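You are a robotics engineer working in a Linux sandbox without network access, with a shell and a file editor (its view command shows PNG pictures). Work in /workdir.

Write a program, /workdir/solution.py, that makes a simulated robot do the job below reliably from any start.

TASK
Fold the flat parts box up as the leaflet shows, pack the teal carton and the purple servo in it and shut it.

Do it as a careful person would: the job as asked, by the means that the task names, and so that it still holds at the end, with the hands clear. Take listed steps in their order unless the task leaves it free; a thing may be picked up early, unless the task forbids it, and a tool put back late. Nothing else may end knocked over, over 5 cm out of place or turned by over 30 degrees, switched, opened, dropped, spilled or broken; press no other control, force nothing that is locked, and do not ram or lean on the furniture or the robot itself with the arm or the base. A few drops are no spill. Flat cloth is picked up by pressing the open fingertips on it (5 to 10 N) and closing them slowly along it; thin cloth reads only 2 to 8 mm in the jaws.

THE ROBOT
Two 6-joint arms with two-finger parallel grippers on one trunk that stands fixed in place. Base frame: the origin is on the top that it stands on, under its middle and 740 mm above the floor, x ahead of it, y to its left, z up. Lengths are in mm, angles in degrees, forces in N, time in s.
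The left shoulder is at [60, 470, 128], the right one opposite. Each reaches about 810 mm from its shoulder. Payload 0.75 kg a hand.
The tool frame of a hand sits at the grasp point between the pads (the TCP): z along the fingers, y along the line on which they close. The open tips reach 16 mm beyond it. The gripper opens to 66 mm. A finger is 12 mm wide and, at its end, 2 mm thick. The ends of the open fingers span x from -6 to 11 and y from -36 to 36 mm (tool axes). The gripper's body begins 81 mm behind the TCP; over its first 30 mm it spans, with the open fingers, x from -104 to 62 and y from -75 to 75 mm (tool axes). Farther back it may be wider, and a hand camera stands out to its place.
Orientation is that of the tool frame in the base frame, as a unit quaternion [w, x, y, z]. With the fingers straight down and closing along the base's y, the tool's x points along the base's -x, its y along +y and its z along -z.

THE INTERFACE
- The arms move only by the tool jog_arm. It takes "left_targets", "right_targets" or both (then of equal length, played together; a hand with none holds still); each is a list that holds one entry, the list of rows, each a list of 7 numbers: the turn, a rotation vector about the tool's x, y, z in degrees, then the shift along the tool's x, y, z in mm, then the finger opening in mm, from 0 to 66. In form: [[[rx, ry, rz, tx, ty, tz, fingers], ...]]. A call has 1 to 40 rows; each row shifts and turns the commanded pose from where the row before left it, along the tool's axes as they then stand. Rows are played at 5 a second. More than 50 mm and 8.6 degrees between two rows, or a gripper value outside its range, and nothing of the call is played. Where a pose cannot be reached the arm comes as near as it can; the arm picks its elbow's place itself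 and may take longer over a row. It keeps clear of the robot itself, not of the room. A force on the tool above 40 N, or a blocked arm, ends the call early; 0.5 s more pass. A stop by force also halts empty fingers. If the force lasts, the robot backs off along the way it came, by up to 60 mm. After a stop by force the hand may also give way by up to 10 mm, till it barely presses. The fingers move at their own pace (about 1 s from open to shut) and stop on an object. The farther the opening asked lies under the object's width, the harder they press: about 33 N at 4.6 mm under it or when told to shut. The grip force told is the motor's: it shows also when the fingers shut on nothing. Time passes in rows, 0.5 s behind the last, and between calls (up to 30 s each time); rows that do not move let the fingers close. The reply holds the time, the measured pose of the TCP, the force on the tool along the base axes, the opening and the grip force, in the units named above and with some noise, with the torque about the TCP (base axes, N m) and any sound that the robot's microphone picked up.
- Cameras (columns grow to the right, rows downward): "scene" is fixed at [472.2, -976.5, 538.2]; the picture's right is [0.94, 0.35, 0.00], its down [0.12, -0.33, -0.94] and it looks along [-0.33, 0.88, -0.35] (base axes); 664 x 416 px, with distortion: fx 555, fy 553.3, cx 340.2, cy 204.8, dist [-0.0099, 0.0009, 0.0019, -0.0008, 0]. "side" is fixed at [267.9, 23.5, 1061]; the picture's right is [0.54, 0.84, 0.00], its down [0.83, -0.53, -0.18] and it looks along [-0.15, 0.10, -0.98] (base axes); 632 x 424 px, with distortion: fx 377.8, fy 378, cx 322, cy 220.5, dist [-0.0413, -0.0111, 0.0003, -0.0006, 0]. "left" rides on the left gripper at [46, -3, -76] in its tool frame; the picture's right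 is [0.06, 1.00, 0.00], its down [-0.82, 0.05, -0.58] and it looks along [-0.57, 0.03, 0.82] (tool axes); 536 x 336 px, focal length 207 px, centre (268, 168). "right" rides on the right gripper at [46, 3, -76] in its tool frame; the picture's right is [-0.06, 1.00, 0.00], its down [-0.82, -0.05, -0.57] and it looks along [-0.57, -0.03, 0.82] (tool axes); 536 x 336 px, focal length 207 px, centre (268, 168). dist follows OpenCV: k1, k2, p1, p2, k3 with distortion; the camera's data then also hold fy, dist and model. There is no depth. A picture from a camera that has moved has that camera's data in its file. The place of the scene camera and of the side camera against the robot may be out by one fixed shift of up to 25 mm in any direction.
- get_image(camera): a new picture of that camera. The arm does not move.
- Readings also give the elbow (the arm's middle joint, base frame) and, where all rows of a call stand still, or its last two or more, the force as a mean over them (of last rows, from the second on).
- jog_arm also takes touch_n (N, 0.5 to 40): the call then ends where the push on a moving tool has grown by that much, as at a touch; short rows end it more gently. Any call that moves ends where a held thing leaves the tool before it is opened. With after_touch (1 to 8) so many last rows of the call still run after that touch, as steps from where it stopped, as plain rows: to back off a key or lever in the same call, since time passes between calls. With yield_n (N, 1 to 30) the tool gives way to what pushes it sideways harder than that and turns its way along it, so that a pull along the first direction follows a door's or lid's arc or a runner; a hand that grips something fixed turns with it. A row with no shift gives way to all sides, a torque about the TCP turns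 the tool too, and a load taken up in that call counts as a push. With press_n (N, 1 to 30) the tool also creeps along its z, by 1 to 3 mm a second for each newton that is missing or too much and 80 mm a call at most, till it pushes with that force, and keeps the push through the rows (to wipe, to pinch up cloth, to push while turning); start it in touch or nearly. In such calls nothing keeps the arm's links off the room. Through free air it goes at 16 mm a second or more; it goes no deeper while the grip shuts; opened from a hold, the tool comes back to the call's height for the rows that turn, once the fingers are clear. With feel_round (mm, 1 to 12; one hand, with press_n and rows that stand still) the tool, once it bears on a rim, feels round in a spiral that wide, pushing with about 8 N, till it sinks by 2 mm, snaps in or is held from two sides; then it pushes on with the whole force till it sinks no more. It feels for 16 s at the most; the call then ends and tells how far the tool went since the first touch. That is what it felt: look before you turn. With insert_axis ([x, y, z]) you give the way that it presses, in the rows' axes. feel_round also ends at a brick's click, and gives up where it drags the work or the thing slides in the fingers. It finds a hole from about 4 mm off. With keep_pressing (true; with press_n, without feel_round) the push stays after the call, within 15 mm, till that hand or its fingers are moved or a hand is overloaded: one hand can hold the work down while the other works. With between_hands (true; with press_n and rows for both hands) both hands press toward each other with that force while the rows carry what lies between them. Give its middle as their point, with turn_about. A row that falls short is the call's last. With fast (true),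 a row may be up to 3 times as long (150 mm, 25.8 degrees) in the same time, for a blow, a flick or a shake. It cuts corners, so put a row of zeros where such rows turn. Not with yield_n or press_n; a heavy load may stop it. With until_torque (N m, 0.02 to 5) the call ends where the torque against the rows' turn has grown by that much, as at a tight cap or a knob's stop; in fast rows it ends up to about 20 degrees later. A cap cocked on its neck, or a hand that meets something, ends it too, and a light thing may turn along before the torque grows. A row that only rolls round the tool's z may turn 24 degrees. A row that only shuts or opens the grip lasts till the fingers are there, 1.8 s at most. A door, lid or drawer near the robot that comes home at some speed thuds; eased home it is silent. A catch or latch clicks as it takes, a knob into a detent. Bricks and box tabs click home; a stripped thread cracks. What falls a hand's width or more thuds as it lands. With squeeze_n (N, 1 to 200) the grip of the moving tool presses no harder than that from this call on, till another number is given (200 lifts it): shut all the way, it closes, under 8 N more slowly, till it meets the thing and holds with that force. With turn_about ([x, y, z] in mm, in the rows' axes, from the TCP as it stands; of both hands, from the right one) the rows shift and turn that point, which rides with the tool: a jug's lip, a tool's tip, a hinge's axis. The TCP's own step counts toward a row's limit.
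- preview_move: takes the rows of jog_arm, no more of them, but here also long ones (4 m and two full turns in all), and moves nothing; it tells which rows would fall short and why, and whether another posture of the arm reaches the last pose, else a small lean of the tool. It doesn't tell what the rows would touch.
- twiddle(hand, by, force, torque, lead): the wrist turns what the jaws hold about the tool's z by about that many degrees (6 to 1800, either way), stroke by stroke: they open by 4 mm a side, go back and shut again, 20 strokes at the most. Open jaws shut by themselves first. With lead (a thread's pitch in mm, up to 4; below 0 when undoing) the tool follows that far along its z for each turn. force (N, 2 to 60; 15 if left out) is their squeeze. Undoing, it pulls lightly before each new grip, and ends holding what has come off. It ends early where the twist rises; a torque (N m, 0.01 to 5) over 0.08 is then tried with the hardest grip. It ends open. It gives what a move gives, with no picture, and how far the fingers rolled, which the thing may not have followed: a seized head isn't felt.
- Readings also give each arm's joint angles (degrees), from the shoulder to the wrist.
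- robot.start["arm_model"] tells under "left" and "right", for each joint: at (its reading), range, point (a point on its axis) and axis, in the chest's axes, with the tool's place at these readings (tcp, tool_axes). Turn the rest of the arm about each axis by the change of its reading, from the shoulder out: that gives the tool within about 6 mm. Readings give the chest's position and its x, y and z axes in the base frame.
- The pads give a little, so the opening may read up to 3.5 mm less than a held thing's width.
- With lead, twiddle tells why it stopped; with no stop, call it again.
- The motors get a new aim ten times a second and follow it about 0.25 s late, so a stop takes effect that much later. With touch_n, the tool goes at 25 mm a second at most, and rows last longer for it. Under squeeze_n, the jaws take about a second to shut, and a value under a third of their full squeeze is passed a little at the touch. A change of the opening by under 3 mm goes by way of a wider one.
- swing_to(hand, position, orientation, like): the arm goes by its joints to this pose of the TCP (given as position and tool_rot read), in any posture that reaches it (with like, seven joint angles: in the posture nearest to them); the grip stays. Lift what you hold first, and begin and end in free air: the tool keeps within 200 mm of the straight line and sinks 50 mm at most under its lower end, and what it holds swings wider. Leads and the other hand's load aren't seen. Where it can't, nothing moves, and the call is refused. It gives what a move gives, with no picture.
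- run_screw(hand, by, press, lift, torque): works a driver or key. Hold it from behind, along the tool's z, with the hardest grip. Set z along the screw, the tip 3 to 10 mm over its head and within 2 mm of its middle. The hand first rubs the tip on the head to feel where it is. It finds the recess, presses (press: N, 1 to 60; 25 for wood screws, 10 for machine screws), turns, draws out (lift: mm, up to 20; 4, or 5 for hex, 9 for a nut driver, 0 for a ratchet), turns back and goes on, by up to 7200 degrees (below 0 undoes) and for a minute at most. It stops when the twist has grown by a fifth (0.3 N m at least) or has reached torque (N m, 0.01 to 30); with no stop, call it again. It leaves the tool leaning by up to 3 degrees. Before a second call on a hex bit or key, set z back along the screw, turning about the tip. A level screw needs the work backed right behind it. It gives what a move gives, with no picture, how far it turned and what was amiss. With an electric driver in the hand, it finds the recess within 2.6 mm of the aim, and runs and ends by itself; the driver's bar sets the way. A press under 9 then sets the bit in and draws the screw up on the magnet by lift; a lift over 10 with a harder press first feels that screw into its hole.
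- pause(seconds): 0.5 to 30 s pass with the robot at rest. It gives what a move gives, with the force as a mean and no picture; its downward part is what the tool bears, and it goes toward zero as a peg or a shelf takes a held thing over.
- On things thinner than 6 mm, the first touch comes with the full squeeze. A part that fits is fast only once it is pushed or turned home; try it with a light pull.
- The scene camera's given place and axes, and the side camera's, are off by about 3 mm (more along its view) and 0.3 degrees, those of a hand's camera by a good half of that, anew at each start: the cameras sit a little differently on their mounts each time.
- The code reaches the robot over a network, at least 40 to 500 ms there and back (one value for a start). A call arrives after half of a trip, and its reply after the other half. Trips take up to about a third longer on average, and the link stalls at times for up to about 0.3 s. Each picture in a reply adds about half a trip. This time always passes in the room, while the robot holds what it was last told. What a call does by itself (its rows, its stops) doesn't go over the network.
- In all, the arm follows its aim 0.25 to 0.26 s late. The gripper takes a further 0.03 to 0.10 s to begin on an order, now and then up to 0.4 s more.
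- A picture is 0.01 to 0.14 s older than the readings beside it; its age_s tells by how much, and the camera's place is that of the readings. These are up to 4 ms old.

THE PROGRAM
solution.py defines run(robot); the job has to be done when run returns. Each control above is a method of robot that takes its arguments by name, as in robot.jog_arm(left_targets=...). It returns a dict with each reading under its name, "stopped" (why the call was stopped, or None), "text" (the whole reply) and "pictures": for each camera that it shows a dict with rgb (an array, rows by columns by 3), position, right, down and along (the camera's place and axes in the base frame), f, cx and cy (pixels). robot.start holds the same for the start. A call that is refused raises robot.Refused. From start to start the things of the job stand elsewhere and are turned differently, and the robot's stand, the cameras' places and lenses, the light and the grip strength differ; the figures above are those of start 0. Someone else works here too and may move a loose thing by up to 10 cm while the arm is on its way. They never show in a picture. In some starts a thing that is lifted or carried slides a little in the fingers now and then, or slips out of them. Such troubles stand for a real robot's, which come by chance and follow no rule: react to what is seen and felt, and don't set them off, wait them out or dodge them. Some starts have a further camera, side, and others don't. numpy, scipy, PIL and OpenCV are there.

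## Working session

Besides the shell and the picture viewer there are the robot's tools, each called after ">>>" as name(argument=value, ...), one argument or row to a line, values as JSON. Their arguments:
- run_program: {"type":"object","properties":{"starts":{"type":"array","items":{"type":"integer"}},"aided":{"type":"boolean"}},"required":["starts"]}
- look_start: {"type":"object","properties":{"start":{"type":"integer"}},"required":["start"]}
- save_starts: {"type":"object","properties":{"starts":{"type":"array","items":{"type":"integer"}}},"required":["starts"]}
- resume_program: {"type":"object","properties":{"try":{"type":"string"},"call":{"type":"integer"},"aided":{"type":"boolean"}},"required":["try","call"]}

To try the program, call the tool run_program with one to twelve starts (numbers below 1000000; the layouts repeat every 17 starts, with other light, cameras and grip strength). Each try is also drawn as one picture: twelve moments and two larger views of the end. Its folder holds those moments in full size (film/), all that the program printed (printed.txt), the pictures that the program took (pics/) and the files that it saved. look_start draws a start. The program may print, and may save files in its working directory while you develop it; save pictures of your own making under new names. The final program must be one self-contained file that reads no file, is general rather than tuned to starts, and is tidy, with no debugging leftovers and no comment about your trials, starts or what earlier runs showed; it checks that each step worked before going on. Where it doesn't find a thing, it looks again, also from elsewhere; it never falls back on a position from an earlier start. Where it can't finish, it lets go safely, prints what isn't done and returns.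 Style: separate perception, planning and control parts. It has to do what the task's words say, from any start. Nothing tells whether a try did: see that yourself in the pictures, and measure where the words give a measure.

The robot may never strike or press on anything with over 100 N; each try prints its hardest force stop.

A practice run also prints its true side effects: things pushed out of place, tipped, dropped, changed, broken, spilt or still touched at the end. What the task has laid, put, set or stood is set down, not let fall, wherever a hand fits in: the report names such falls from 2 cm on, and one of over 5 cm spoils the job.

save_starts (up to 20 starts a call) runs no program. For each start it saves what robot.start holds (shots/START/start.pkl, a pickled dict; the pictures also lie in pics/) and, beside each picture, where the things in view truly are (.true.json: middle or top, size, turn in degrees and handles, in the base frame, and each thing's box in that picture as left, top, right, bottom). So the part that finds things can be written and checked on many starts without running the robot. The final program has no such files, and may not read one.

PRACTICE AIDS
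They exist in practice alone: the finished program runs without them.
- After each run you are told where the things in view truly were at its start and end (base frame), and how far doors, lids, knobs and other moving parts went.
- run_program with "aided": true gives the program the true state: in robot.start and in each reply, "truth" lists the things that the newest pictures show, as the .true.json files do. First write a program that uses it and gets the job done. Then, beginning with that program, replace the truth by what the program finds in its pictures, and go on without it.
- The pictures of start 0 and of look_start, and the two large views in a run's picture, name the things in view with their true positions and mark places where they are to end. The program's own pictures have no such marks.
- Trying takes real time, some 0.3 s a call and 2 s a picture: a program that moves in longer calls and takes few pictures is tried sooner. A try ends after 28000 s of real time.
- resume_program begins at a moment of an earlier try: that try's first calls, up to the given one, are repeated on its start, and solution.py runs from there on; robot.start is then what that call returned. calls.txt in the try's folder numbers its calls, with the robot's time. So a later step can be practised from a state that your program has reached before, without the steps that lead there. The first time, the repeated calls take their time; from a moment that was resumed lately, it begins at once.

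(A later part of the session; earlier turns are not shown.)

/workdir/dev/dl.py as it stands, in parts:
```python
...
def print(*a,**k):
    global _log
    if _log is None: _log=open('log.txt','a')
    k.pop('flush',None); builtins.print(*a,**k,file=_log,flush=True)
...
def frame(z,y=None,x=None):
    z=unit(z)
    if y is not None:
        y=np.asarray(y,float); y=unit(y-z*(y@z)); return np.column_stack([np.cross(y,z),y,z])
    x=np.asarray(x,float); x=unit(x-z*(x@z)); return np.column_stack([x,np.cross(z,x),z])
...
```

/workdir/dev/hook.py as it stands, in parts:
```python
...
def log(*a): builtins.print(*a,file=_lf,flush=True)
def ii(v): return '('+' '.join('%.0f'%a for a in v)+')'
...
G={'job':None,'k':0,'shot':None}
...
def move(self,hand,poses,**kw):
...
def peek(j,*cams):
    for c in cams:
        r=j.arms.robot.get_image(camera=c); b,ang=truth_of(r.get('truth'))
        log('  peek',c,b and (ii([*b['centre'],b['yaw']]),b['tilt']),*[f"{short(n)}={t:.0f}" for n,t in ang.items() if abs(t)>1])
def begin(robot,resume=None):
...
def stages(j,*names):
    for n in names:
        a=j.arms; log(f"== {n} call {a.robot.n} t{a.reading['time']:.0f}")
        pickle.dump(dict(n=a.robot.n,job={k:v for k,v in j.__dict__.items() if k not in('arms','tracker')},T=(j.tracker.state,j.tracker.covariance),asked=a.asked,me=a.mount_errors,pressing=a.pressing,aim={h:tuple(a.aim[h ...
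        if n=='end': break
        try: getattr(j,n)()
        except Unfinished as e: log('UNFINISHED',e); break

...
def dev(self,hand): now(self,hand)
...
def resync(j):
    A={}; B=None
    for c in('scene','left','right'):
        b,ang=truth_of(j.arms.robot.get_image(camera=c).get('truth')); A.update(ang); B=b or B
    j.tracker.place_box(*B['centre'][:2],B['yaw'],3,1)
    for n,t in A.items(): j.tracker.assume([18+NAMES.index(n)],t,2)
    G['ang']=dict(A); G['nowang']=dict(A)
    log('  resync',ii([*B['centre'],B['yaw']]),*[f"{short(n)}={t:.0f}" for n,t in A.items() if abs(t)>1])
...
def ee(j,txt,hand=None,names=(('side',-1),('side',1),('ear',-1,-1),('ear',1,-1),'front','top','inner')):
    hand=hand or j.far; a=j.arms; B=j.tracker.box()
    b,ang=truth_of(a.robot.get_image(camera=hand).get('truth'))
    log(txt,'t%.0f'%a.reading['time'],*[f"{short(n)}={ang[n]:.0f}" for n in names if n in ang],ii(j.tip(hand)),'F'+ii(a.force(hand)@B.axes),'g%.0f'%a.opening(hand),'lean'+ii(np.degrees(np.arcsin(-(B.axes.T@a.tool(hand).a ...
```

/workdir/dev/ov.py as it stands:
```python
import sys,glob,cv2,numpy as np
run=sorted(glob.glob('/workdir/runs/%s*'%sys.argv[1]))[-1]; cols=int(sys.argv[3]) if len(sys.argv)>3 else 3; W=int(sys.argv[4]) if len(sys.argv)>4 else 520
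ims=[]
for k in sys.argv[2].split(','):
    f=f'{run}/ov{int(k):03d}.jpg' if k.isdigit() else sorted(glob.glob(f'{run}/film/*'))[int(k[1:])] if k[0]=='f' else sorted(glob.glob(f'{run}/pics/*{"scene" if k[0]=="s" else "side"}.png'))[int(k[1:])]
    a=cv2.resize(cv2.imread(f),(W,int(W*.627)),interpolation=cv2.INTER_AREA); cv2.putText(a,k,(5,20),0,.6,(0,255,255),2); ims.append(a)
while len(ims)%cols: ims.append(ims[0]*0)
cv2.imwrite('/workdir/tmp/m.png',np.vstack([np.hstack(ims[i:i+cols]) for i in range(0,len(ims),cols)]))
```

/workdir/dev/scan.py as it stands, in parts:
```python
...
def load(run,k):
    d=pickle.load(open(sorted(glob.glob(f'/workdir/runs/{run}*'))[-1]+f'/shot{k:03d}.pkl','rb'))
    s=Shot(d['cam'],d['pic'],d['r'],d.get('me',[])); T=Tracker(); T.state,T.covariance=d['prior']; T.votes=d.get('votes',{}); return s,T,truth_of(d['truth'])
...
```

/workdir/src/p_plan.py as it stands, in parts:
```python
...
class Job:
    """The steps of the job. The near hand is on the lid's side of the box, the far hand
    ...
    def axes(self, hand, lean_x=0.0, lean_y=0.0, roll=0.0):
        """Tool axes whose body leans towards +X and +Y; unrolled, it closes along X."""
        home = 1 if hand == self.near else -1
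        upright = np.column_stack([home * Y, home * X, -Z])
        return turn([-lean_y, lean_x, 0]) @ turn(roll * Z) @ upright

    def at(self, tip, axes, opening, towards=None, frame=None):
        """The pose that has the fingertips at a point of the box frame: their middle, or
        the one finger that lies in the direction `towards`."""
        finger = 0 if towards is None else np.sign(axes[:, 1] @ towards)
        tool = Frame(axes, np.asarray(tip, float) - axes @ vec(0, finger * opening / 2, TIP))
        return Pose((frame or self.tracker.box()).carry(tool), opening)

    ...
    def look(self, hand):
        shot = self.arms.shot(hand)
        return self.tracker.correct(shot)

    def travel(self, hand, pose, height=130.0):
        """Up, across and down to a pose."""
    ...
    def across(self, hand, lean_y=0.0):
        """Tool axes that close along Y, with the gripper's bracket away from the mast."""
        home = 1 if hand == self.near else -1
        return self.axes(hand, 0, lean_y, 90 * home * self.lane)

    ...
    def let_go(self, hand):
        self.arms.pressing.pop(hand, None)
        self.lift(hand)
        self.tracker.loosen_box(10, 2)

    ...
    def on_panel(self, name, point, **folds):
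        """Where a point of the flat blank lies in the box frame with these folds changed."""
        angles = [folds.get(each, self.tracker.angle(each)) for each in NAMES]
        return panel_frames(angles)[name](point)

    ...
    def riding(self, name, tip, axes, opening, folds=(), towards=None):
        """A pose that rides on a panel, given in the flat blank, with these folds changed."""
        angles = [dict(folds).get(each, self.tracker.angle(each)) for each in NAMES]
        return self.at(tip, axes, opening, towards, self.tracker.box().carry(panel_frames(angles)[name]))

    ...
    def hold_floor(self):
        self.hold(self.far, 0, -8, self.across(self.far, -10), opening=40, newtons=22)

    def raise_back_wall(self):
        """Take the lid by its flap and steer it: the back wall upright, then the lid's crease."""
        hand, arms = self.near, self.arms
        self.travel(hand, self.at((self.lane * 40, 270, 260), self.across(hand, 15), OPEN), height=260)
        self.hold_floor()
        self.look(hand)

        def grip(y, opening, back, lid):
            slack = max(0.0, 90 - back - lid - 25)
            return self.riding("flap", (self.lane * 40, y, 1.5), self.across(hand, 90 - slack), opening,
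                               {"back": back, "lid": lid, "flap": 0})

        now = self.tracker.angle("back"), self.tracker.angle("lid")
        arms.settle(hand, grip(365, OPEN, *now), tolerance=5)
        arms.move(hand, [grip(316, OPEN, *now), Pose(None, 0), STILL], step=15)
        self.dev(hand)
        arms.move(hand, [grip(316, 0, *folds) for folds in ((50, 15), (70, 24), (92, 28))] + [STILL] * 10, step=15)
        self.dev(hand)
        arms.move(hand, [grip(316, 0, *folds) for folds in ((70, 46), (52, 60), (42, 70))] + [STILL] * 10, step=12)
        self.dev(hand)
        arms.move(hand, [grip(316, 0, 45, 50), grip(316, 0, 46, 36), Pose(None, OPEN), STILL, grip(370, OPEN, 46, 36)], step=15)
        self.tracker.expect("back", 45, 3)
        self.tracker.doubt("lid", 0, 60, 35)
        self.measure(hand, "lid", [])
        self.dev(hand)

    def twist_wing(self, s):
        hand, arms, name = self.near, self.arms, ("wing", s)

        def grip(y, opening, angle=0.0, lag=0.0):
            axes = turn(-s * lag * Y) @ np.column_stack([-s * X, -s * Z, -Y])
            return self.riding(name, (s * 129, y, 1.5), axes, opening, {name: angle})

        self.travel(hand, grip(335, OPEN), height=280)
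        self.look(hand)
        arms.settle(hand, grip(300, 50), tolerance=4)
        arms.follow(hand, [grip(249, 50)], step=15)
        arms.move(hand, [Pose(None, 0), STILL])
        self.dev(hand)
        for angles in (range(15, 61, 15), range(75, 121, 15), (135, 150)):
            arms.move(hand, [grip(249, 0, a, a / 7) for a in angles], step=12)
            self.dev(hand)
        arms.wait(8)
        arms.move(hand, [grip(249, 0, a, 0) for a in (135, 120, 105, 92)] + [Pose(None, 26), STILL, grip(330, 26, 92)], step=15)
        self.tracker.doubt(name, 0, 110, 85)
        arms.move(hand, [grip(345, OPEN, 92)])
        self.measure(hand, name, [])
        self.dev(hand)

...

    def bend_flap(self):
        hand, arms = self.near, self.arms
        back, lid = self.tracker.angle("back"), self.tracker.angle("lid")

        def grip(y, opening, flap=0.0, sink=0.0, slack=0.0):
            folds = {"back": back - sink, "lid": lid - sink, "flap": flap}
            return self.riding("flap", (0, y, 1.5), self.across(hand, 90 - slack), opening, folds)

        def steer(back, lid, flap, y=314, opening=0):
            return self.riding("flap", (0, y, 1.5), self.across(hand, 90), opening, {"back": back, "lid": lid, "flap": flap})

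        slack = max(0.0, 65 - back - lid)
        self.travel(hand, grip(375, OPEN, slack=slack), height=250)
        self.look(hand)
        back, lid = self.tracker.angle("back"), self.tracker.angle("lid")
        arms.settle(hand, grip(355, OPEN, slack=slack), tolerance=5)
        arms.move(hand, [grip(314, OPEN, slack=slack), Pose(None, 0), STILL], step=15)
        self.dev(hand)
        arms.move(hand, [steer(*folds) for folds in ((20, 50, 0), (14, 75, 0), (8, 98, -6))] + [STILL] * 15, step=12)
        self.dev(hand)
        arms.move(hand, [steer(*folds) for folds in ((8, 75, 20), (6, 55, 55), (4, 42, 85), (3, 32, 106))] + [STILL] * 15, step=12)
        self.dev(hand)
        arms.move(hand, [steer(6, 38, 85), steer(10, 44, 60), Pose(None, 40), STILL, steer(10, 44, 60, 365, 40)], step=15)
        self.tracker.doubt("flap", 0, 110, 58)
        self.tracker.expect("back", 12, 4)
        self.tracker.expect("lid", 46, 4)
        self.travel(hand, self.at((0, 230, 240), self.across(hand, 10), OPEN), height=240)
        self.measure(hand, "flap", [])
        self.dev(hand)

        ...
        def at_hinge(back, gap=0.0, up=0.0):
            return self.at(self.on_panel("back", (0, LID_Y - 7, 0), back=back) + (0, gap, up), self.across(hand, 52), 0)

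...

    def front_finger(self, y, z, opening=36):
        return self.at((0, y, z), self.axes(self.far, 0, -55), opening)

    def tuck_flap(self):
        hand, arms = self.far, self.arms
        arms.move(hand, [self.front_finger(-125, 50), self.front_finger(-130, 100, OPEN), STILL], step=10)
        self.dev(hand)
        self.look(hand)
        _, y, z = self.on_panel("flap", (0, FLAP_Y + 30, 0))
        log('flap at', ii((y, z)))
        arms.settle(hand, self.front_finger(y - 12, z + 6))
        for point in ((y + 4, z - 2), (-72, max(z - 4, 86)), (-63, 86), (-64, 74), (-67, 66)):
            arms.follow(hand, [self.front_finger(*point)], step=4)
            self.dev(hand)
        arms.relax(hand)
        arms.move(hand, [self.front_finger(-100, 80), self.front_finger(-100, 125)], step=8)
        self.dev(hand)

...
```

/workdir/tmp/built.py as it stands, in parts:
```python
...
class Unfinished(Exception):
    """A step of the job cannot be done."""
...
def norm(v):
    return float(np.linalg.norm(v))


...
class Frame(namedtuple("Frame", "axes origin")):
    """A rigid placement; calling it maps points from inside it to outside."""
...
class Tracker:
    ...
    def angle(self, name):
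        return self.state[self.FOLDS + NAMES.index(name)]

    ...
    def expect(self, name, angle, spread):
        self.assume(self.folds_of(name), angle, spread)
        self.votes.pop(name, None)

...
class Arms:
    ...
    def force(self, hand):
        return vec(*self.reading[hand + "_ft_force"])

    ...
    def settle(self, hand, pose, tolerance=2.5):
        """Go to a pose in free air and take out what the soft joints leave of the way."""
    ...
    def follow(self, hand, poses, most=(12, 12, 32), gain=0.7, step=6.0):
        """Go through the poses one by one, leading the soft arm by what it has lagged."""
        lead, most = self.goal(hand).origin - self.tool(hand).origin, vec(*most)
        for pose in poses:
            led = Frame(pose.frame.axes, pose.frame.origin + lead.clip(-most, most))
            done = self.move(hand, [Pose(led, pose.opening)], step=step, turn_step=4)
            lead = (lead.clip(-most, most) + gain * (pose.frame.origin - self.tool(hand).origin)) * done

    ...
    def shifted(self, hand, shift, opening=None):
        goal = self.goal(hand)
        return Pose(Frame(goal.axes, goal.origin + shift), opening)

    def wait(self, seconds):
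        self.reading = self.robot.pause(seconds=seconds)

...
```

```bash
cd /workdir; python3 - <<'E'
s=open('src/p_plan.py').read()
i=s.index("    def raise_back_wall(self):"); j=s.index("    def twist_wing(self, s):")
s=s[:i]+'''    def on_flap(self, hand, back, lid, flap, opening=0, y=316, lean=None):
        """A grip on the flap's free edge. With `lean`, the hand leans so instead of along the flap."""
        flap = flap if lean is None else 90 - lean - back - lid
        return self.riding("flap", (0, y, 1.5), self.across(hand, 90), opening, {"back": back, "lid": lid, "flap": flap})

    def raise_back_wall(self):
        """Take the lid by its flap and steer it: first the lid's crease, then the back wall."""
        hand, arms = self.near, self.arms
        if self.far not in arms.pressing:
            self.travel(hand, self.at((0, 270, 260), self.across(hand, 15), OPEN), height=260)
            self.hold_floor()

        def reach_for(y, opening=OPEN):
            slack = max(0.0, 65 - self.tracker.angle("back") - self.tracker.angle("lid"))
            return self.riding("flap", (0, y, 1.5), self.across(hand, 90 - slack), opening, {"flap": 0})

        self.travel(hand, reach_for(375), height=250)
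        self.look(hand)
        arms.settle(hand, reach_for(358), tolerance=5)
        arms.move(hand, [reach_for(316), Pose(None, 0), STILL], step=15)
        self.dev(hand)
        arms.move(hand, [self.on_flap(hand, *folds, 0) for folds in ((22, 45), (16, 75), (10, 98))] + [STILL] * 15, step=12)
        self.dev(hand)
        arms.move(hand, [self.on_flap(hand, *folds, 0, lean=-8) for folds in ((35, 62), (60, 40), (80, 28), (95, 20))]
                  + [STILL] * 20, step=12)
        self.dev(hand)
        arms.wait(6)
        arms.move(hand, [self.on_flap(hand, 70, 32, 0, lean=-8), self.on_flap(hand, 46, 44, 8), Pose(None, OPEN), STILL,
                         self.on_flap(hand, 46, 44, 0, OPEN, 365)], step=15)
        self.tracker.expect("back", 44, 4)
        self.tracker.expect("lid", 42, 4)
        self.look(hand)
        self.dev(hand)

'''+s[j:]
i=s.index("    def bend_flap(self):"); j=s.index("    def front_finger(self")
s=s[:i]+'''    def at_hinge(self, back, gap=0.0, up=0.0):
        tip = self.on_panel("back", (0, LID_Y - 7, 0), back=back) + (0, gap, up)
        return self.at(tip, self.across(self.near, 52), 0)

    def back_up_hinge(self):
        hand, arms = self.near, self.arms
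        self.let_go(self.far)
        back = self.tracker.angle("back")
        self.travel(hand, self.at_hinge(back, 75, 150)._replace(opening=OPEN), height=265)
        self.look(hand)
        back = self.tracker.angle("back")
        arms.move(hand, [self.at_hinge(back, 60, 60), self.at_hinge(back, 30, 4)], step=15)
        arms.follow(hand, [self.at_hinge(back, 10, 2), self.at_hinge(back, 0, 2)], most=(6, 6, 8))
        self.dev(hand)

    def bend_flap(self):
        hand, arms = self.far, self.arms
        self.travel(hand, self.at((0, -40, 230), self.across(hand, -45), OPEN), height=200)
        self.look(hand)
        back, lid = self.tracker.angle("back"), self.tracker.angle("lid")

        def reach_for(y):
            return self.riding("flap", (0, y, 1.5), self.across(hand, back + lid - 35), OPEN, {"flap": 0})

        above = reach_for(322)
        arms.move(hand, [Pose(Frame(above.frame.axes, above.frame(vec(0, 0, -70)))), STILL], step=20)
        self.dev(hand)
        arms.follow(hand, [Pose(Frame(above.frame.axes, above.frame(vec(0, 0, -35)))), reach_for(316)], step=12)
        self.dev(hand)
        arms.move(hand, [self.on_flap(hand, back, lid, 0, lean=-38), STILL], step=5)
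        self.dev(hand)
        for angles in ((50, 65, 80), (95, 110)):
            arms.move(hand, [self.on_flap(hand, back, lid, a) for a in angles], step=10)
            self.dev(hand)
            log('   q', ii(np.array(arms.reading[hand + '_joint angles'])[[0, 1, 3, 4, 5, 6]]))
        arms.wait(4)
        arms.move(hand, [self.on_flap(hand, back, lid, a) for a in (95, 80, 62)]
                  + [Pose(None, 46), STILL, self.on_flap(hand, back, lid, 62, 46, 375)], step=12)
        self.tracker.expect("flap", 62, 5)
        self.dev(hand)

    def lower_lid(self):
        """The far hand stops the tray; the near one rights the back wall and tips the lid."""
        hand, arms = self.near, self.arms
        self.travel(self.far, self.front_finger(-135, 90, OPEN))
        self.look(self.far)
        arms.settle(self.far, self.front_finger(-105, 46))
        arms.follow(self.far, [self.front_finger(-83, 46)])
        self.dev(self.far)
        arms.follow(hand, [self.at_hinge(55), self.at_hinge(70)], most=(6, 6, 8))
        self.dev(hand)
        for back in (80, 86, 90, 94, 98):
            arms.move(hand, [self.at_hinge(back, 0, -2)], step=4)
            self.dev(hand)
            if (arms.force(hand) @ self.tracker.box().axes)[1] > 15:
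                break
        rear = self.tip(hand, Y)
        for lid, ahead in ((50, 30), (58, 42), (65, 45), (71, 45)):
            front = rear + (0, -ahead * sin(lid), 9 + ahead * cos(lid))
            _, along, up = front - rear
            arms.follow(hand, [self.at(rear, self.across(hand, np.degrees(np.arctan2(up, -along))), norm(front - rear), Y)], most=(6, 6, 8))
            self.dev(hand)
        self.tracker.expect("back", 88, 2)
        self.tracker.expect("lid", 66, 4)

'''+s[j:]
s=s.replace("self.across(hand, back + lid - 35), OPEN","self.across(hand, back + lid - 38), OPEN")
s=s.replace('''        log('flap at', ii((y, z)))
''','''        log('flap at', ii((y, z)))
        if y > -50: raise Unfinished("dev")
''')
open('src/p_plan.py','w').write(s)
E
cat > solution.py <<'E'
exec(open('/workdir/dev/hook.py').read())
def run(robot):
    G['cheat']=2; G['tol']=2; G['maxfails']=1; G['quiet']=1
    j=begin(robot,('054_start12','end')); resync(j); a=j.arms; F=j.far; N=j.near
    Job.dev=lambda s,h:ee(s,'>',h,('back','lid','flap'))
    stages(j,'raise_back_wall','back_up_hinge','bend_flap','lower_lid','tuck_flap','press_lid','end'); peek(j,'scene')
E
```

```text
(no output)
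```

>>> resume_program(
  try="054_start12",
  call=343,
  aided=true,
)

```text
start 12: the program ran to its end; ended at 705 s after 65 calls; force stops 2, the hardest at 46 N; side effects: post box front is still touched; post box back is still touched; picture: runs/060_start12/film.png
truly, at the start (base frame, mm): flat parts box middle [150.0, -128.0, 2.0], turned 172.0 degrees; teal carton middle [18.0, 239.0, 8.0], turned 15.0 degrees; flat parts box inside top [150.0, -130.0, 3.0], turned 172.0 degrees; purple servo middle [119.0, 213.0, 10.0], turned -28.0 degrees; red t-shirt middle [337.0, 247.0, 40.0]; flat parts box left side middle [270.0, -146.0, 2.0], turned to 0.0 degrees (shut 90.0, open 0.0); box leaflet middle [475.0, -232.0, 133.0], turned -89.0 degrees; flat parts box left front ear middle [285.0, -40.0, 2.0], turned to -0.0 degrees (shut 90.0, open 0.0); white basket middle [325.0, 265.0, 30.0], turned -90.0 degrees; flat parts box left back ear middle [254.0, -253.0, 2.0], turned to 0.0 degrees (shut 90.0, open 0.0); flat parts box front wall middle [167.0, -19.0, 2.0], turned to -0.0 degrees (shut 90.0, open 0.0); flat parts box wall top middle [171.0, 13.0, 2.0], turned to -0.0 degrees (shut 90.0, open 0.0); flat parts box inner wall middle [176.0, 45.0, 2.0], turned to -0.0 degrees (shut 90.0, open 0.0); flat parts box back wall middle [134.0, -238.0, 2.0], turned to -0.0 degrees (shut 90.0, open 0.0); flat parts box left lid wing middle [226.0, -362.0, 2.0], turned to 0.0 degrees (shut 90.0, open 0.0); flat parts box right side middle [31.0, -111.0, 2.0], turned to -0.0 degrees (shut 90.0, open 0.0)
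truly, at the end (base frame, mm): flat parts box middle [155.0, -26.0, 5.0], turned -178.0 degrees; teal carton middle [18.0, 239.0, 8.0], turned 15.0 degrees; flat parts box inside top [155.0, -28.0, 6.0], turned -178.0 degrees; purple servo middle [119.0, 213.0, 10.0], turned -28.0 degrees; flat parts box wall top middle [153.0, 54.0, 60.0], turned to 80.4 degrees (shut 90.0, open 0.0); flat parts box back wall middle [157.0, -106.0, 37.0], turned to 90.6 degrees (shut 90.0, open 0.0); flat parts box front wall middle [153.0, 56.0, 31.0], turned to 90.4 degrees (shut 90.0, open 0.0); flat parts box left back ear middle [220.0, -98.0, 37.0], turned to 95.6 degrees (shut 90.0, open 0.0); flat parts box right back ear middle [95.0, -102.0, 37.0], turned to 95.7 degrees (shut 90.0, open 0.0); flat parts box lid flap middle [153.0, 40.0, 150.0], turned to 57.0 degrees (shut 90.0, open 0.0); flat parts box lid middle [156.0, -44.0, 112.0], turned to 50.1 degrees (shut 90.0, open 0.0); flat parts box right side middle [63.0, -28.0, 34.0], turned to 89.5 degrees (shut 90.0, open 0.0); flat parts box right lid wing middle [67.0, -30.0, 96.0], turned to 87.9 degrees (shut 90.0, open 0.0); flat parts box left side middle [247.0, -22.0, 34.0], turned to 88.7 degrees (shut 90.0, open 0.0); flat parts box left lid wing middle [243.0, -25.0, 96.0], turned to 86.7 degrees (shut 90.0, open 0.0); red t-shirt middle [337.0, 247.0, 40.0]
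truly, parts that move: flat parts box left side turns from 90 (shut) to 0 (open) degrees: 0 at the start, 0 to 89.4 on the way, 88.7 at the end; flat parts box left front ear turns from 90 (shut) to 0 (open) degrees: -0 at the start, -0 to 89.7 on the way, 89.7 at the end; flat parts box left back ear turns from 90 (shut) to 0 (open) degrees: 0 at the start, 0 to 113.9 on the way, 95.6 at the end; flat parts box front wall turns from 90 (shut) to 0 (open) degrees: -0 at the start, -0 to 90.5 on the way, 90.4 at the end; flat parts box wall top turns from 90 (shut) to 0 (open) degrees: -0 at the start, -0 to 80.4 on the way, 80.4 at the end; flat parts box inner wall turns from 90 (shut) to 0 (open) degrees: -0 at the start, -0 to 98.9 on the way, 98.8 at the end; flat parts box back wall turns from 90 (shut) to 0 (open) degrees: -0 at the start, -0 to 91.2 on the way, 90.6 at the end; flat parts box left lid wing turns from 90 (shut) to 0 (open) degrees: 0 at the start, 0 to 86.7 on the way, 86.7 at the end
```

```bash
cd /workdir; W=190 dev/L
```

```text
/workdir/runs/060_start12
 resync (159 -34 1 -176) inner=99 front=90 top=80 s-=89 s+=90 e-+=84 e++=88 back=23 w+=88 lid=27 w-=86
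== raise_back_wall call 347 t600
 L1r 72/146 (158 -32 -176) T(159 -34 -176) e--=90/89 e+-~88
> t610 back=26 lid=25 flap=14 (1 246 161) F(-0 2 4) g2 lean(-1 25) T(159 -34 1 -176 0)
> t618 back=14 lid=90 flap=13 (-5 96 186) F(1 18 15) g3 lean(-0 -20) T(159 -33 1 -177 0)
> t626 back=85 lid=35 flap=-18 (-5 14 215) F(3 19 -10) g2 lean(-0 -10) T(159 -33 2 -177 0)
 L2r 30/130 (159 -32 -177) T(159 -33 -177) back=44/45 lid=52/41 w-=83/86
> t637 back=44 lid=52 flap=1 (7 117 258) F(-0 -2 -5) g66 lean(-1 -1) T(159 -33 1 -177 0)
== back_up_hinge call 360 t637
 CHEATPOS (146 -39 -178)
> t651 back=43 lid=51 flap=1 (1 121 36) F(2 6 2) g0 lean(-1 52) T(157 -23 2 -177 0)
== bend_flap call 367 t651
> t658 back=43 lid=51 flap=1 (0 63 271) F(2 -13 -8) g66 lean(0 -38) T(157 -23 2 -177 0)
> t661 back=43 lid=51 flap=1 (-1 109 216) F(3 -14 -4) g66 lean(0 -37) T(157 -23 2 -177 0)
> t663 back=42 lid=59 flap=25 (0 97 196) F(-2 17 4) g2 lean(0 -36) T(157 -29 2 -177 0)
> t666 back=46 lid=56 flap=70 (-6 86 194) F(-2 1 5) g2 lean(1 -84) T(146 -34 2 -180 0)
 q (74 16 112 158 36 -70)
> t668 back=47 lid=56 flap=102 (-10 86 185) F(0 -8 8) g2 lean(1 -65) T(144 -34 2 180 0)
 q (75 35 109 172 81 -82)
> t678 back=43 lid=52 flap=57 (1 37 215) F(-2 13 -3) g46 lean(0 -66) T(144 -30 2 180 0)
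== lower_lid call 383 t678
 CHEATPOS (160 -24 -177)
 L5l 91/193 (144 -30 -177) T(144 -30 180) flap=57/61
> t687 back=46 lid=50 flap=57 (0 -83 46) F(1 -10 3) g36 lean(0 -55) T(144 -33 2 180 0)
> t690 back=62 lid=49 flap=57 (1 104 45) F(-2 1 -7) g0 lean(-1 51) T(141 -36 2 177 0)
> t692 back=72 lid=50 flap=57 (2 96 47) F(2 9 2) g0 lean(-1 52) T(141 -36 2 177 0)
> t694 back=77 lid=50 flap=57 (3 91 46) F(2 8 2) g0 lean(-1 51) T(143 -35 2 178 0)
> t695 back=79 lid=50 flap=57 (2 88 47) F(3 9 2) g0 lean(-1 51) T(144 -35 2 179 0)
> t697 back=82 lid=50 flap=57 (2 85 47) F(2 10 2) g0 lean(-1 51) T(145 -34 2 180 0)
> t698 back=87 lid=50 flap=57 (3 81 46) F(3 9 3) g0 lean(-1 51) T(145 -34 2 180 0)
> t700 back=91 lid=49 flap=57 (-3 88 39) F(3 34 -8) g33 lean(-0 47) T(150 -32 4 -179 2)
 !405 stopped in row 2 (right hand): the force on the tool passed 
#405 lower_lid1321 N (-7 89 38) lag(0 0 0) F(-2 -2 -0) g35 q(60 -3 144 86 24 -22) stopped in row 2 (right hand): the force on the tool passed its limit 
> t702 back=90 lid=50 flap=57 (-7 89 38) F(-2 -2 -0) g35 lean(0 47) T(153 -31 5 -178 2)
 !407 stopped in row 7 (right hand): the force on the tool passed 
#407 lower_lid1321 N (-8 97 33) lag(0 0 0) F(-2 0 1) g48 q(63 -3 139 48 24 19) stopped in row 7 (right hand): the force on the tool passed its limit 
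UNFINISHED dev: too many failed moves
 peek scene ('(155 -26 5 -178)', 2) top=80 back=91 front=90 e-+=98 e++=98 flap=57 lid=50 s+=90 w+=88 s-=89 w-=87
408 704.3 s get_image
```

```bash
cd /workdir; python3 - <<'E'
s=open('src/p_plan.py').read()
i=s.index("        arms.follow(hand, [self.at_hinge(55), self.at_hinge(70)]"); j=s.index("    def front_finger(self")
s=s[:i]+'''        for back in (55, 70, 82, 90):
            arms.follow(hand, [self.at_hinge(back, 53)], most=(6, 8, 8))
            self.dev(hand)
        for lid in (60, 66):
            arms.follow(hand, [self.at_hinge(90, lid)], most=(6, 8, 10))
            self.dev(hand)
        self.tracker.expect("back", 88, 2)
        self.tracker.expect("lid", 64, 4)

'''+s[j:]
i=s.index("    def at_hinge(self"); j=s.index("    def bend_flap(self")
s=s[:i]+'''    def at_hinge(self, back, lid, gap=0.0, up=0.0):
        """The upper finger on the lid near its hinge, the lower one ready behind the back wall."""
        tip = self.on_panel("lid", (0, LID_Y + 27, 0), back=back, lid=lid) + (0, gap, up)
        return self.at(tip, self.across(self.near, np.interp(lid, (53, 90), (51, 22))), 36, -Y)

    def back_up_hinge(self):
        hand, arms = self.near, self.arms
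        self.let_go(self.far)

        def behind(gap, up):
            return self.at_hinge(self.tracker.angle("back"), self.tracker.angle("lid"), gap, up)

        self.travel(hand, behind(60, 130)._replace(opening=OPEN), height=265)
        self.look(hand)
        arms.move(hand, [behind(50, 50), behind(25, 2)], step=15)
        arms.follow(hand, [behind(8, 0), behind(0, 0)], most=(6, 6, 8))
        self.dev(hand)

'''+s[j:]
open('src/p_plan.py','w').write(s)
E
cat > solution.py <<'E'
exec(open('/workdir/dev/hook.py').read())
def run(robot):
    G['cheat']=2; G['tol']=2; G['maxfails']=1; G['quiet']=1
    j=begin(robot,('060_start12','lower_lid')); resync(j); a=j.arms; F=j.far; N=j.near
    Job.dev=lambda s,h:ee(s,'>',h,('back','lid','flap'))
    b,l=j.tracker.angle('back'),j.tracker.angle('lid')
    a.move(N,[a.shifted(N,j.tracker.box().axes@Y*30),j.at_hinge(b,l,20),STILL,STILL],step=10); a.follow(N,[j.at_hinge(b,l,8),j.at_hinge(b,l)]); j.dev(N)
    stages(j,'lower_lid','tuck_flap','press_lid','end'); peek(j,'scene')
E
```

```text
(no output)
```

>>> resume_program(
  try="060_start12",
  call=383,
  aided=true,
)

```text
start 12: the program ran to its end; ended at 759 s after 64 calls; force stops 0; side effects: none; picture: runs/061_start12/film.png
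truly, at the start (base frame, mm): flat parts box middle [150.0, -128.0, 2.0], turned 172.0 degrees; teal carton middle [18.0, 239.0, 8.0], turned 15.0 degrees; flat parts box inside top [150.0, -130.0, 3.0], turned 172.0 degrees; purple servo middle [119.0, 213.0, 10.0], turned -28.0 degrees; red t-shirt middle [337.0, 247.0, 40.0]; flat parts box left side middle [270.0, -146.0, 2.0], turned to 0.0 degrees (shut 90.0, open 0.0); box leaflet middle [475.0, -232.0, 133.0], turned -89.0 degrees; flat parts box left front ear middle [285.0, -40.0, 2.0], turned to -0.0 degrees (shut 90.0, open 0.0); white basket middle [325.0, 265.0, 30.0], turned -90.0 degrees; flat parts box left back ear middle [254.0, -253.0, 2.0], turned to 0.0 degrees (shut 90.0, open 0.0); flat parts box front wall middle [167.0, -19.0, 2.0], turned to -0.0 degrees (shut 90.0, open 0.0); flat parts box wall top middle [171.0, 13.0, 2.0], turned to -0.0 degrees (shut 90.0, open 0.0); flat parts box inner wall middle [176.0, 45.0, 2.0], turned to -0.0 degrees (shut 90.0, open 0.0); flat parts box back wall middle [134.0, -238.0, 2.0], turned to -0.0 degrees (shut 90.0, open 0.0); flat parts box left lid wing middle [226.0, -362.0, 2.0], turned to 0.0 degrees (shut 90.0, open 0.0); flat parts box right side middle [31.0, -111.0, 2.0], turned to -0.0 degrees (shut 90.0, open 0.0)
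truly, at the end (base frame, mm): flat parts box middle [145.0, -24.0, 2.0], turned -177.0 degrees; teal carton middle [18.0, 239.0, 8.0], turned 15.0 degrees; flat parts box inside top [145.0, -26.0, 3.0], turned -177.0 degrees; purple servo middle [119.0, 213.0, 10.0], turned -28.0 degrees; flat parts box wall top middle [140.0, 54.0, 60.0], turned to 81.7 degrees (shut 90.0, open 0.0); flat parts box inner wall middle [141.0, 51.0, 32.0], turned to 98.5 degrees (shut 90.0, open 0.0); flat parts box front wall middle [140.0, 57.0, 31.0], turned to 89.6 degrees (shut 90.0, open 0.0); flat parts box lid flap middle [141.0, 46.0, 28.0], turned to 84.2 degrees (shut 90.0, open 0.0); flat parts box lid middle [145.0, -31.0, 56.0], turned to 94.5 degrees (shut 90.0, open 0.0); flat parts box back wall middle [149.0, -107.0, 31.0], turned to 87.9 degrees (shut 90.0, open 0.0); flat parts box left lid wing middle [233.0, -24.0, 34.0], turned to 88.3 degrees (shut 90.0, open 0.0); flat parts box left side middle [236.0, -19.0, 31.0], turned to 89.7 degrees (shut 90.0, open 0.0); flat parts box right back ear middle [87.0, -106.0, 31.0], turned to 89.5 degrees (shut 90.0, open 0.0); flat parts box left back ear middle [211.0, -99.0, 31.0], turned to 89.5 degrees (shut 90.0, open 0.0); flat parts box right lid wing middle [57.0, -34.0, 34.0], turned to 88.3 degrees (shut 90.0, open 0.0); flat parts box right side middle [53.0, -29.0, 31.0], turned to 89.8 degrees (shut 90.0, open 0.0)
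truly, parts that move: flat parts box left side turns from 90 (shut) to 0 (open) degrees: 0 at the start, 0 to 89.7 on the way, 89.7 at the end; flat parts box left front ear turns from 90 (shut) to 0 (open) degrees: -0 at the start, -0 to -0 on the way, -0 at the end; flat parts box left back ear turns from 90 (shut) to 0 (open) degrees: 0 at the start, 0 to 97.6 on the way, 89.5 at the end; flat parts box front wall turns from 90 (shut) to 0 (open) degrees: -0 at the start, -0 to 89.9 on the way, 89.6 at the end; flat parts box wall top turns from 90 (shut) to 0 (open) degrees: -0 at the start, -0 to 81.7 on the way, 81.7 at the end; flat parts box inner wall turns from 90 (shut) to 0 (open) degrees: -0 at the start, -0 to 98.9 on the way, 98.5 at the end; flat parts box back wall turns from 90 (shut) to 0 (open) degrees: -0 at the start, -0 to 88.8 on the way, 87.9 at the end; flat parts box left lid wing turns from 90 (shut) to 0 (open) degrees: 0 at the start, 0 to 88.3 on the way, 88.3 at the end
```

```bash
cd /workdir; W=190 dev/L
```

```text
/workdir/runs/061_start12
 resync (144 -28 2 180) back=41 e-+=85 lid=52 flap=58 e++=87 w-=83 w+=88 s-=89 s+=90 top=80 inner=99 front=90
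> t686 back=41 lid=52 flap=58 (1 137 52) F(2 7 1) g36 lean(-1 51) T(144 -28 2 180 0)
== lower_lid call 391 t686
 L1l 86/178 (146 -28 180) T(144 -28 180) e--~89 e+-~89
> t695 back=41 lid=51 flap=58 (1 -83 46) F(1 -8 2) g36 lean(0 -55) T(144 -30 2 180 0)
> t697 back=51 lid=53 flap=58 (2 120 60) F(3 7 0) g36 lean(-1 51) T(144 -30 2 180 0)
> t699 back=66 lid=55 flap=58 (-1 100 65) F(3 10 1) g36 lean(-1 50) T(146 -30 2 -179 0)
> t701 back=79 lid=54 flap=58 (-1 83 66) F(2 9 2) g36 lean(-1 50) T(146 -30 2 -179 0)
> t702 back=86 lid=60 flap=58 (0 72 63) F(1 8 2) g36 lean(-1 50) T(145 -31 2 -179 0)
> t704 back=86 lid=62 flap=58 (1 71 62) F(2 8 1) g36 lean(-1 45) T(145 -31 2 -180 0)
> t705 back=89 lid=62 flap=58 (-1 71 60) F(3 8 -0) g36 lean(-1 40) T(145 -31 2 -180 0)
== tuck_flap call 409 t705
> t709 back=86 lid=65 flap=58 (3 -131 93) F(-1 1 -7) g66 lean(-0 -54) T(145 -27 2 -180 0)
 L2l 62/141 (146 -27 180) T(145 -27 -180) e-+=89/85 back=85/88 lid=65/64 w-=87/83
flap at (-73 125)
> t713 back=85 lid=65 flap=65 (0 -68 122) F(1 -9 2) g36 lean(-0 -54) T(145 -26 2 -179 0)
> t715 back=85 lid=65 flap=65 (-0 -68 122) F(-1 5 2) g36 lean(-0 -55) T(145 -26 2 -179 0)
> t718 back=86 lid=73 flap=93 (-3 -64 89) F(2 -2 5) g36 lean(0 -55) T(145 -27 2 -179 0)
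> t720 back=86 lid=78 flap=98 (-4 -65 74) F(-0 -2 5) g36 lean(1 -55) T(145 -28 2 -179 0)
> t722 back=87 lid=80 flap=96 (-2 -67 65) F(-2 -2 7) g36 lean(1 -55) T(144 -28 2 -179 0)
> t726 back=87 lid=81 flap=94 (2 -100 116) F(-1 0 -5) g36 lean(-0 -54) T(144 -27 2 -179 0)
== press_lid call 426 t726
> t732 back=87 lid=81 flap=94 (-2 -55 96) F(1 2 6) g36 lean(0 -25) T(144 -27 2 -179 0)
> t734 back=87 lid=85 flap=92 (-2 -58 78) F(-1 1 7) g36 lean(0 -25) T(144 -28 2 -179 0)
> t736 back=88 lid=89 flap=90 (-2 -59 68) F(-1 -1 6) g36 lean(1 -25) T(144 -28 2 -179 0)
> t737 back=88 lid=92 flap=88 (-1 -58 61) F(-1 0 6) g36 lean(1 -25) T(144 -28 2 -178 0)
> t740 back=88 lid=95 flap=84 (-1 -58 52) F(-1 -2 14) g36 lean(1 -26) T(144 -28 2 -178 0)
> t748 back=88 lid=94 flap=84 (5 -63 100) F(-2 2 -7) g36 lean(-0 -24) T(145 -24 2 -177 0)
> t751 back=88 lid=94 flap=84 (-0 93 87) F(-3 -9 -3) g36 lean(-1 40) T(145 -24 2 -177 0)
> t758 back=88 lid=94 flap=84 (0 95 140) F(-1 -2 -5) g36 lean(-1 40) T(145 -24 2 -177 0)
== end call 446 t758
 peek scene ('(145 -24 2 -177)', 0) top=82 inner=98 front=90 flap=84 lid=94 back=88 w-=88 s-=90 e++=90 e-+=90 w+=88 s+=90
447 759.1 s get_image
```

```bash
cd /workdir; python3 dev/ov.py 061 s-1,2,1,f9 2 664
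```

```text
(no output)
```

View /workdir/tmp/m.png

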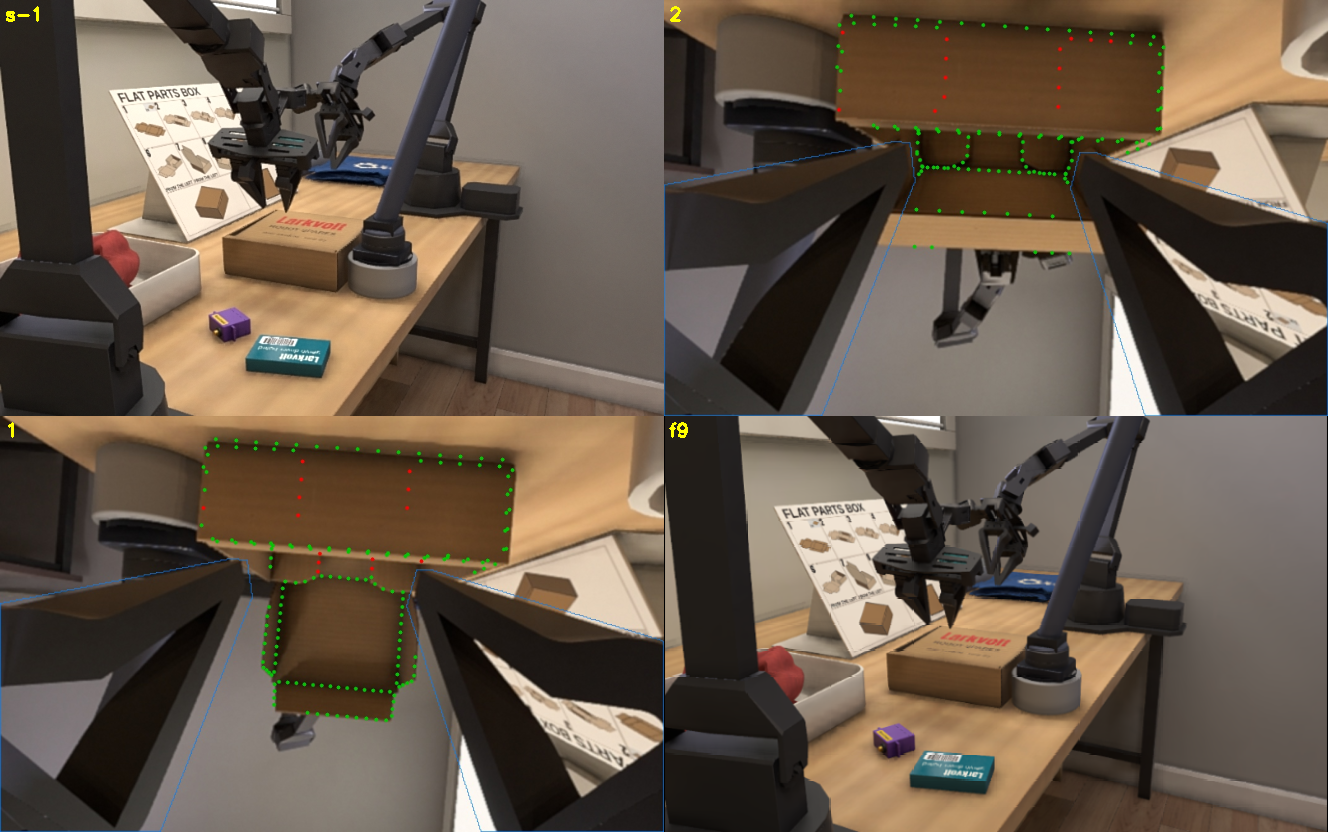

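```bash
cd /workdir; cp -r src tmp/src_061; cat tmp/lay2.py; cat dev/lib.py; python3 tmp/lay2.py; python3 -c "
import json
t=json.load(open('shots/0/pics/'+sorted(__import__('os').listdir('shots/0/pics'))[-1])); print(str(t)[:1500])"; ls shots/0 shots/0/pics; for i in $(seq 0 16); do ls shots/$i/pics | grep -c side.png; done | tr '\n' ' '
```

```text
import json,glob,numpy as np,cv2
ims=[]
for k in range(17):
    things={}
    for f in glob.glob(f'shots/{k}/pics/*.true.json'):
        for t in json.load(open(f))['things']: things[t['name']]=t
    im=np.full((330,250,3),255,np.uint8)
    P=lambda x,y:(int((x+380)/4),int((660-y)/4))
    for n,t in things.items():
        if 'size' in t and len(t['size'])==3 and 'yaw' in t:
            a=np.radians(t['yaw']); R=np.array([[np.cos(a),-np.sin(a)],[np.sin(a),np.cos(a)]])
            w,h=t['size'][:2]
            c=np.array([[-w,-h],[w,-h],[w,h],[-w,h]])/2
            if n=='flat parts box': c=np.array([[-88,-202],[88,-202],[91,-137],[150,-137],[150,137],[136,284],[80,341],[-80,341],[-136,284],[-150,137],[-150,-137],[-91,-137]])
            pts=c@R.T+t['centre'][:2]
            col=(0,120,200) if 'parts box'==n[-9:] else (160,160,0) if 'teal c' in n else (200,0,160) if 'servo' in n else (90,90,90)
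            cv2.polylines(im,[np.array([P(*p) for p in pts])],True,col,1)
            if 'basket' in n: print(k,'basket',[tuple(np.rint(p).astype(int).tolist()) for p in sorted(pts,key=lambda p:np.hypot(p[0]-100,p[1]))[:1]],t['yaw'],end=' ')
    print([(n[:6],t['centre'][:2],t['yaw']) for n,t in things.items() if n in('teal carton','purple servo','flat parts box')])
    cv2.circle(im,P(0,0),12,(0,0,0));cv2.circle(im,P(60,470),25,(0,0,0));cv2.circle(im,P(60,-470),25,(0,0,0));cv2.putText(im,str(k),(3,15),0,.5,(0,0,255))
    ims.append(im)
ims.append(ims[0]*0)
cv2.imwrite('tmp/m.png',np.vstack([np.hstack(ims[i:i+6]) for i in (0,6,12)]))
import glob,pickle,sys,time,os
os.environ['OPENBLAS_NUM_THREADS']='1'
exec(compile(''.join(open(f).read() for f in sorted(glob.glob('/workdir/src/[a-z]_*.py'))),'/workdir/tmp/built.py','exec'))
open('/workdir/tmp/built.py','w').write(''.join(open(f).read() for f in sorted(glob.glob('/workdir/src/[a-z]_*.py'))))
np.set_printoptions(precision=1,suppress=True,linewidth=200)
TN={'front wall':'front','wall top':'top','inner wall':'inner','back wall':'back','lid':'lid','lid flap':'flap'}
for s_,w_ in((-1,'left'),(1,'right')):
    TN[w_+' side']=('side',s_); TN[w_+' lid wing']=('wing',s_); TN[w_+' front ear']=('ear',s_,-1); TN[w_+' back ear']=('ear',s_,1)
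def short(n): return n if isinstance(n,str) else n[0][0]+''.join('+' if a>0 else '-' for a in n[1:])
def truth_of(tr):
    b=None; a={}
    for t in tr or []:
        n=t['name'].replace('flat parts box','').strip()
        if n=='': b=t
        elif n in TN: a[TN[n]]=t['now']
    return b,a
def overlay(T,shot,state=None,k=2):
    st=T.state if state is None else state
    im=cv2.resize(shot.rgb[...,::-1],None,fx=k,fy=k); f=T.match(shot,st,np.arange(len(EDGES.panel)),4)
    cs,_=cv2.findContours(cv2.resize((~shot.free).astype(np.uint8),None,fx=k,fy=k),cv2.RETR_LIST,cv2.CHAIN_APPROX_SIMPLE); cv2.drawContours(im,cs,-1,(255,128,0),1)
    if f:
        o,s,v=T.peaks(f)
        for p,a,b in zip(f.pixels,s,v):
            if b: cv2.circle(im,tuple((p*k).astype(int)),3,(0,200,0) if a>.42 else(0,0,255),-1)
    return im
def sheet(ims,cols=3,W=600,name='/workdir/tmp/m.png'):
    ims=[cv2.resize(a,(W,int(W*ims[0].shape[0]/ims[0].shape[1])),interpolation=cv2.INTER_AREA) for a in ims]
    while len(ims)%cols: ims.append(ims[0]*0)
    cv2.imwrite(name,np.vstack([np.hstack(ims[i:i+cols]) for i in range(0,len(ims),cols)]))
[('flat p', [28.0, 209.0], -16.0), ('teal c', [113.0, -177.0], -47.0), ('purple', [115.0, -29.0], -61.0)]
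1 basket [(215, 170)] -90.0 [('flat p', [151.0, -194.0], 153.0), ('teal c', [103.0, 222.0], -6.0), ('purple', [8.0, 257.0], 93.0)]
2 basket [(215, 120)] -90.0 [('flat p', [117.0, -204.0], 173.0), ('teal c', [10.0, 172.0], -75.0), ('purple', [141.0, 80.0], -123.0)]
3 basket [(215, 70)] -90.0 [('flat p', [133.0, -195.0], 160.0), ('teal c', [143.0, 92.0], -37.0), ('purple', [19.0, 197.0], 6.0)]
4 basket [(215, 120)] -90.0 [('flat p', [182.0, -202.0], -176.0), ('teal c', [59.0, 181.0], -84.0), ('purple', [138.0, 244.0], -82.0)]
[('flat p', [15.0, 208.0], 12.0), ('teal c', [134.0, -162.0], 127.0), ('purple', [20.0, -163.0], 43.0)]
[('flat p', [23.0, 208.0], -26.0), ('teal c', [152.0, -66.0], 69.0), ('purple', [41.0, -166.0], -139.0)]
7 basket [(215, 120)] -90.0 [('flat p', [85.0, -233.0], 165.0), ('teal c', [14.0, 109.0], -81.0), ('purple', [157.0, 244.0], -11.0)]
8 basket [(215, 120)] -90.0 [('flat p', [158.0, -139.0], 165.0), ('teal c', [0.0, 168.0], 103.0), ('purple', [161.0, 150.0], -47.0)]
9 basket [(215, 70)] -90.0 [('flat p', [96.0, -182.0], 155.0), ('teal c', [53.0, 169.0], -158.0), ('purple', [104.0, 89.0], 180.0)]
10 basket [(215, 120)] -90.0 [('flat p', [100.0, -156.0], -177.0), ('teal c', [80.0, 209.0], -31.0), ('purple', [123.0, 84.0], -149.0)]
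11 basket [(165, 70)] -90.0 11 basket [(410, -610)] -90.0 [('flat p', [43.0, -183.0], 154.0), ('teal c', [48.0, 259.0], -149.0), ('purple', [77.0, 79.0], 63.0)]
12 basket [(215, 120)] -90.0 [('flat p', [150.0, -128.0], 172.0), ('teal c', [18.0, 239.0], 15.0), ('purple', [119.0, 213.0], -28.0)]
13 basket [(215, 120)] -90.0 [('flat p', [115.0, -226.0], 172.0), ('teal c', [33.0, 198.0], 1.0), ('purple', [134.0, 230.0], -148.0)]
[('flat p', [39.0, 161.0], -5.0), ('teal c', [147.0, -150.0], -164.0), ('purple', [22.0, -170.0], 24.0)]
15 basket [(215, 120)] -90.0 [('flat p', [136.0, -226.0], 178.0), ('teal c', [132.0, 76.0], 170.0), ('purple', [107.0, 202.0], 166.0)]
16 basket [(215, 120)] -90.0 [('flat p', [117.0, -163.0], -179.0), ('teal c', [145.0, 144.0], -62.0), ('purple', [2.0, 213.0], 125.0)]
{'time_s': 0.0, 'things': [{'name': 'flat parts box', 'centre': [28.0, 209.0, 2.0], 'size': [183.0, 163.0, 3.0], 'yaw': -16.0, 'tilt': 0, 'foot_top_z': [0.0, 3.0], 'box': [292, 148, 365, 222]}, {'name': 'teal carton', 'centre': [113.0, -177.0, 8.0], 'size': [82.0, 52.0, 16.0], 'yaw': -47.0, 'tilt': 0, 'foot_top_z': [0.0, 16.0], 'box': [213, 265, 241, 300]}, {'name': 'flat parts box inside', 'top': [28.0, 210.0, 3.0], 'size': [156.0, 126.0], 'yaw': -16.0}, {'name': 'purple servo', 'centre': [115.0, -29.0, 10.0], 'size': [54.0, 43.0, 20.0], 'yaw': -61.0, 'tilt': 0, 'foot_top_z': [0.0, 20.0], 'box': [263, 243, 282, 263]}, {'name': 'flat parts box right front ear', 'centre': [115.0, 72.0, 2.0], 'handles': [[104.0, 52.0, 2.0]], 'moves': 'turns', 'axis': [-0.96, 0.27, 0.0], 'pivot': [123.0, 101.0, 2.0], 'now': -0.0, 'shut_open': [90.0, 0.0], 'box': [291, 223, 317, 245]}, {'name': 'flat parts box right side', 'centre': [144.0, 176.0, 2.0], 'moves': 'turns', 'axis': [-0.27, -0.96, 0.0], 'pivot':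 [116.0, 184.0, 2.0], 'now': -0.0, 'shut_open': [90.0, 0.0], 'box': [311, 206, 371, 241]}, {'name': 'flat parts box right lid wing', 'centre': [192.0, 391.0, 2.0], 'handles': [[215.0, 399.0, 2.0]], 'moves': 'turns', 'axis': [-0.27, -0.96, 0.0], 'pivot': [170.0, 393.0, 2.0], 'now': 0.0, 'shut_open': [90.0, 0.0], 'box': [386, 185, 431, 209]}, {'name': 'flat parts box lid flap', 'centre': [113.0, 514.0, 2.0], 'handles': [[118.0, 531.0, 2.0]], 'moves': 'turns', 'axis': [0.96, -0.27, 0.0], 'pivot':
shots/0:
pics
start.pkl

shots/0/pics:
000_left.json
000_left.png
000_left.true.json
000_right.json
000_right.png
000_right.true.json
000_scene.json
000_scene.png
000_scene.true.json
000_side.json
000_side.png
000_side.true.json
1 1 1 1 1 1 1 1 1 1 1 1 1 1 1 1 1 
```

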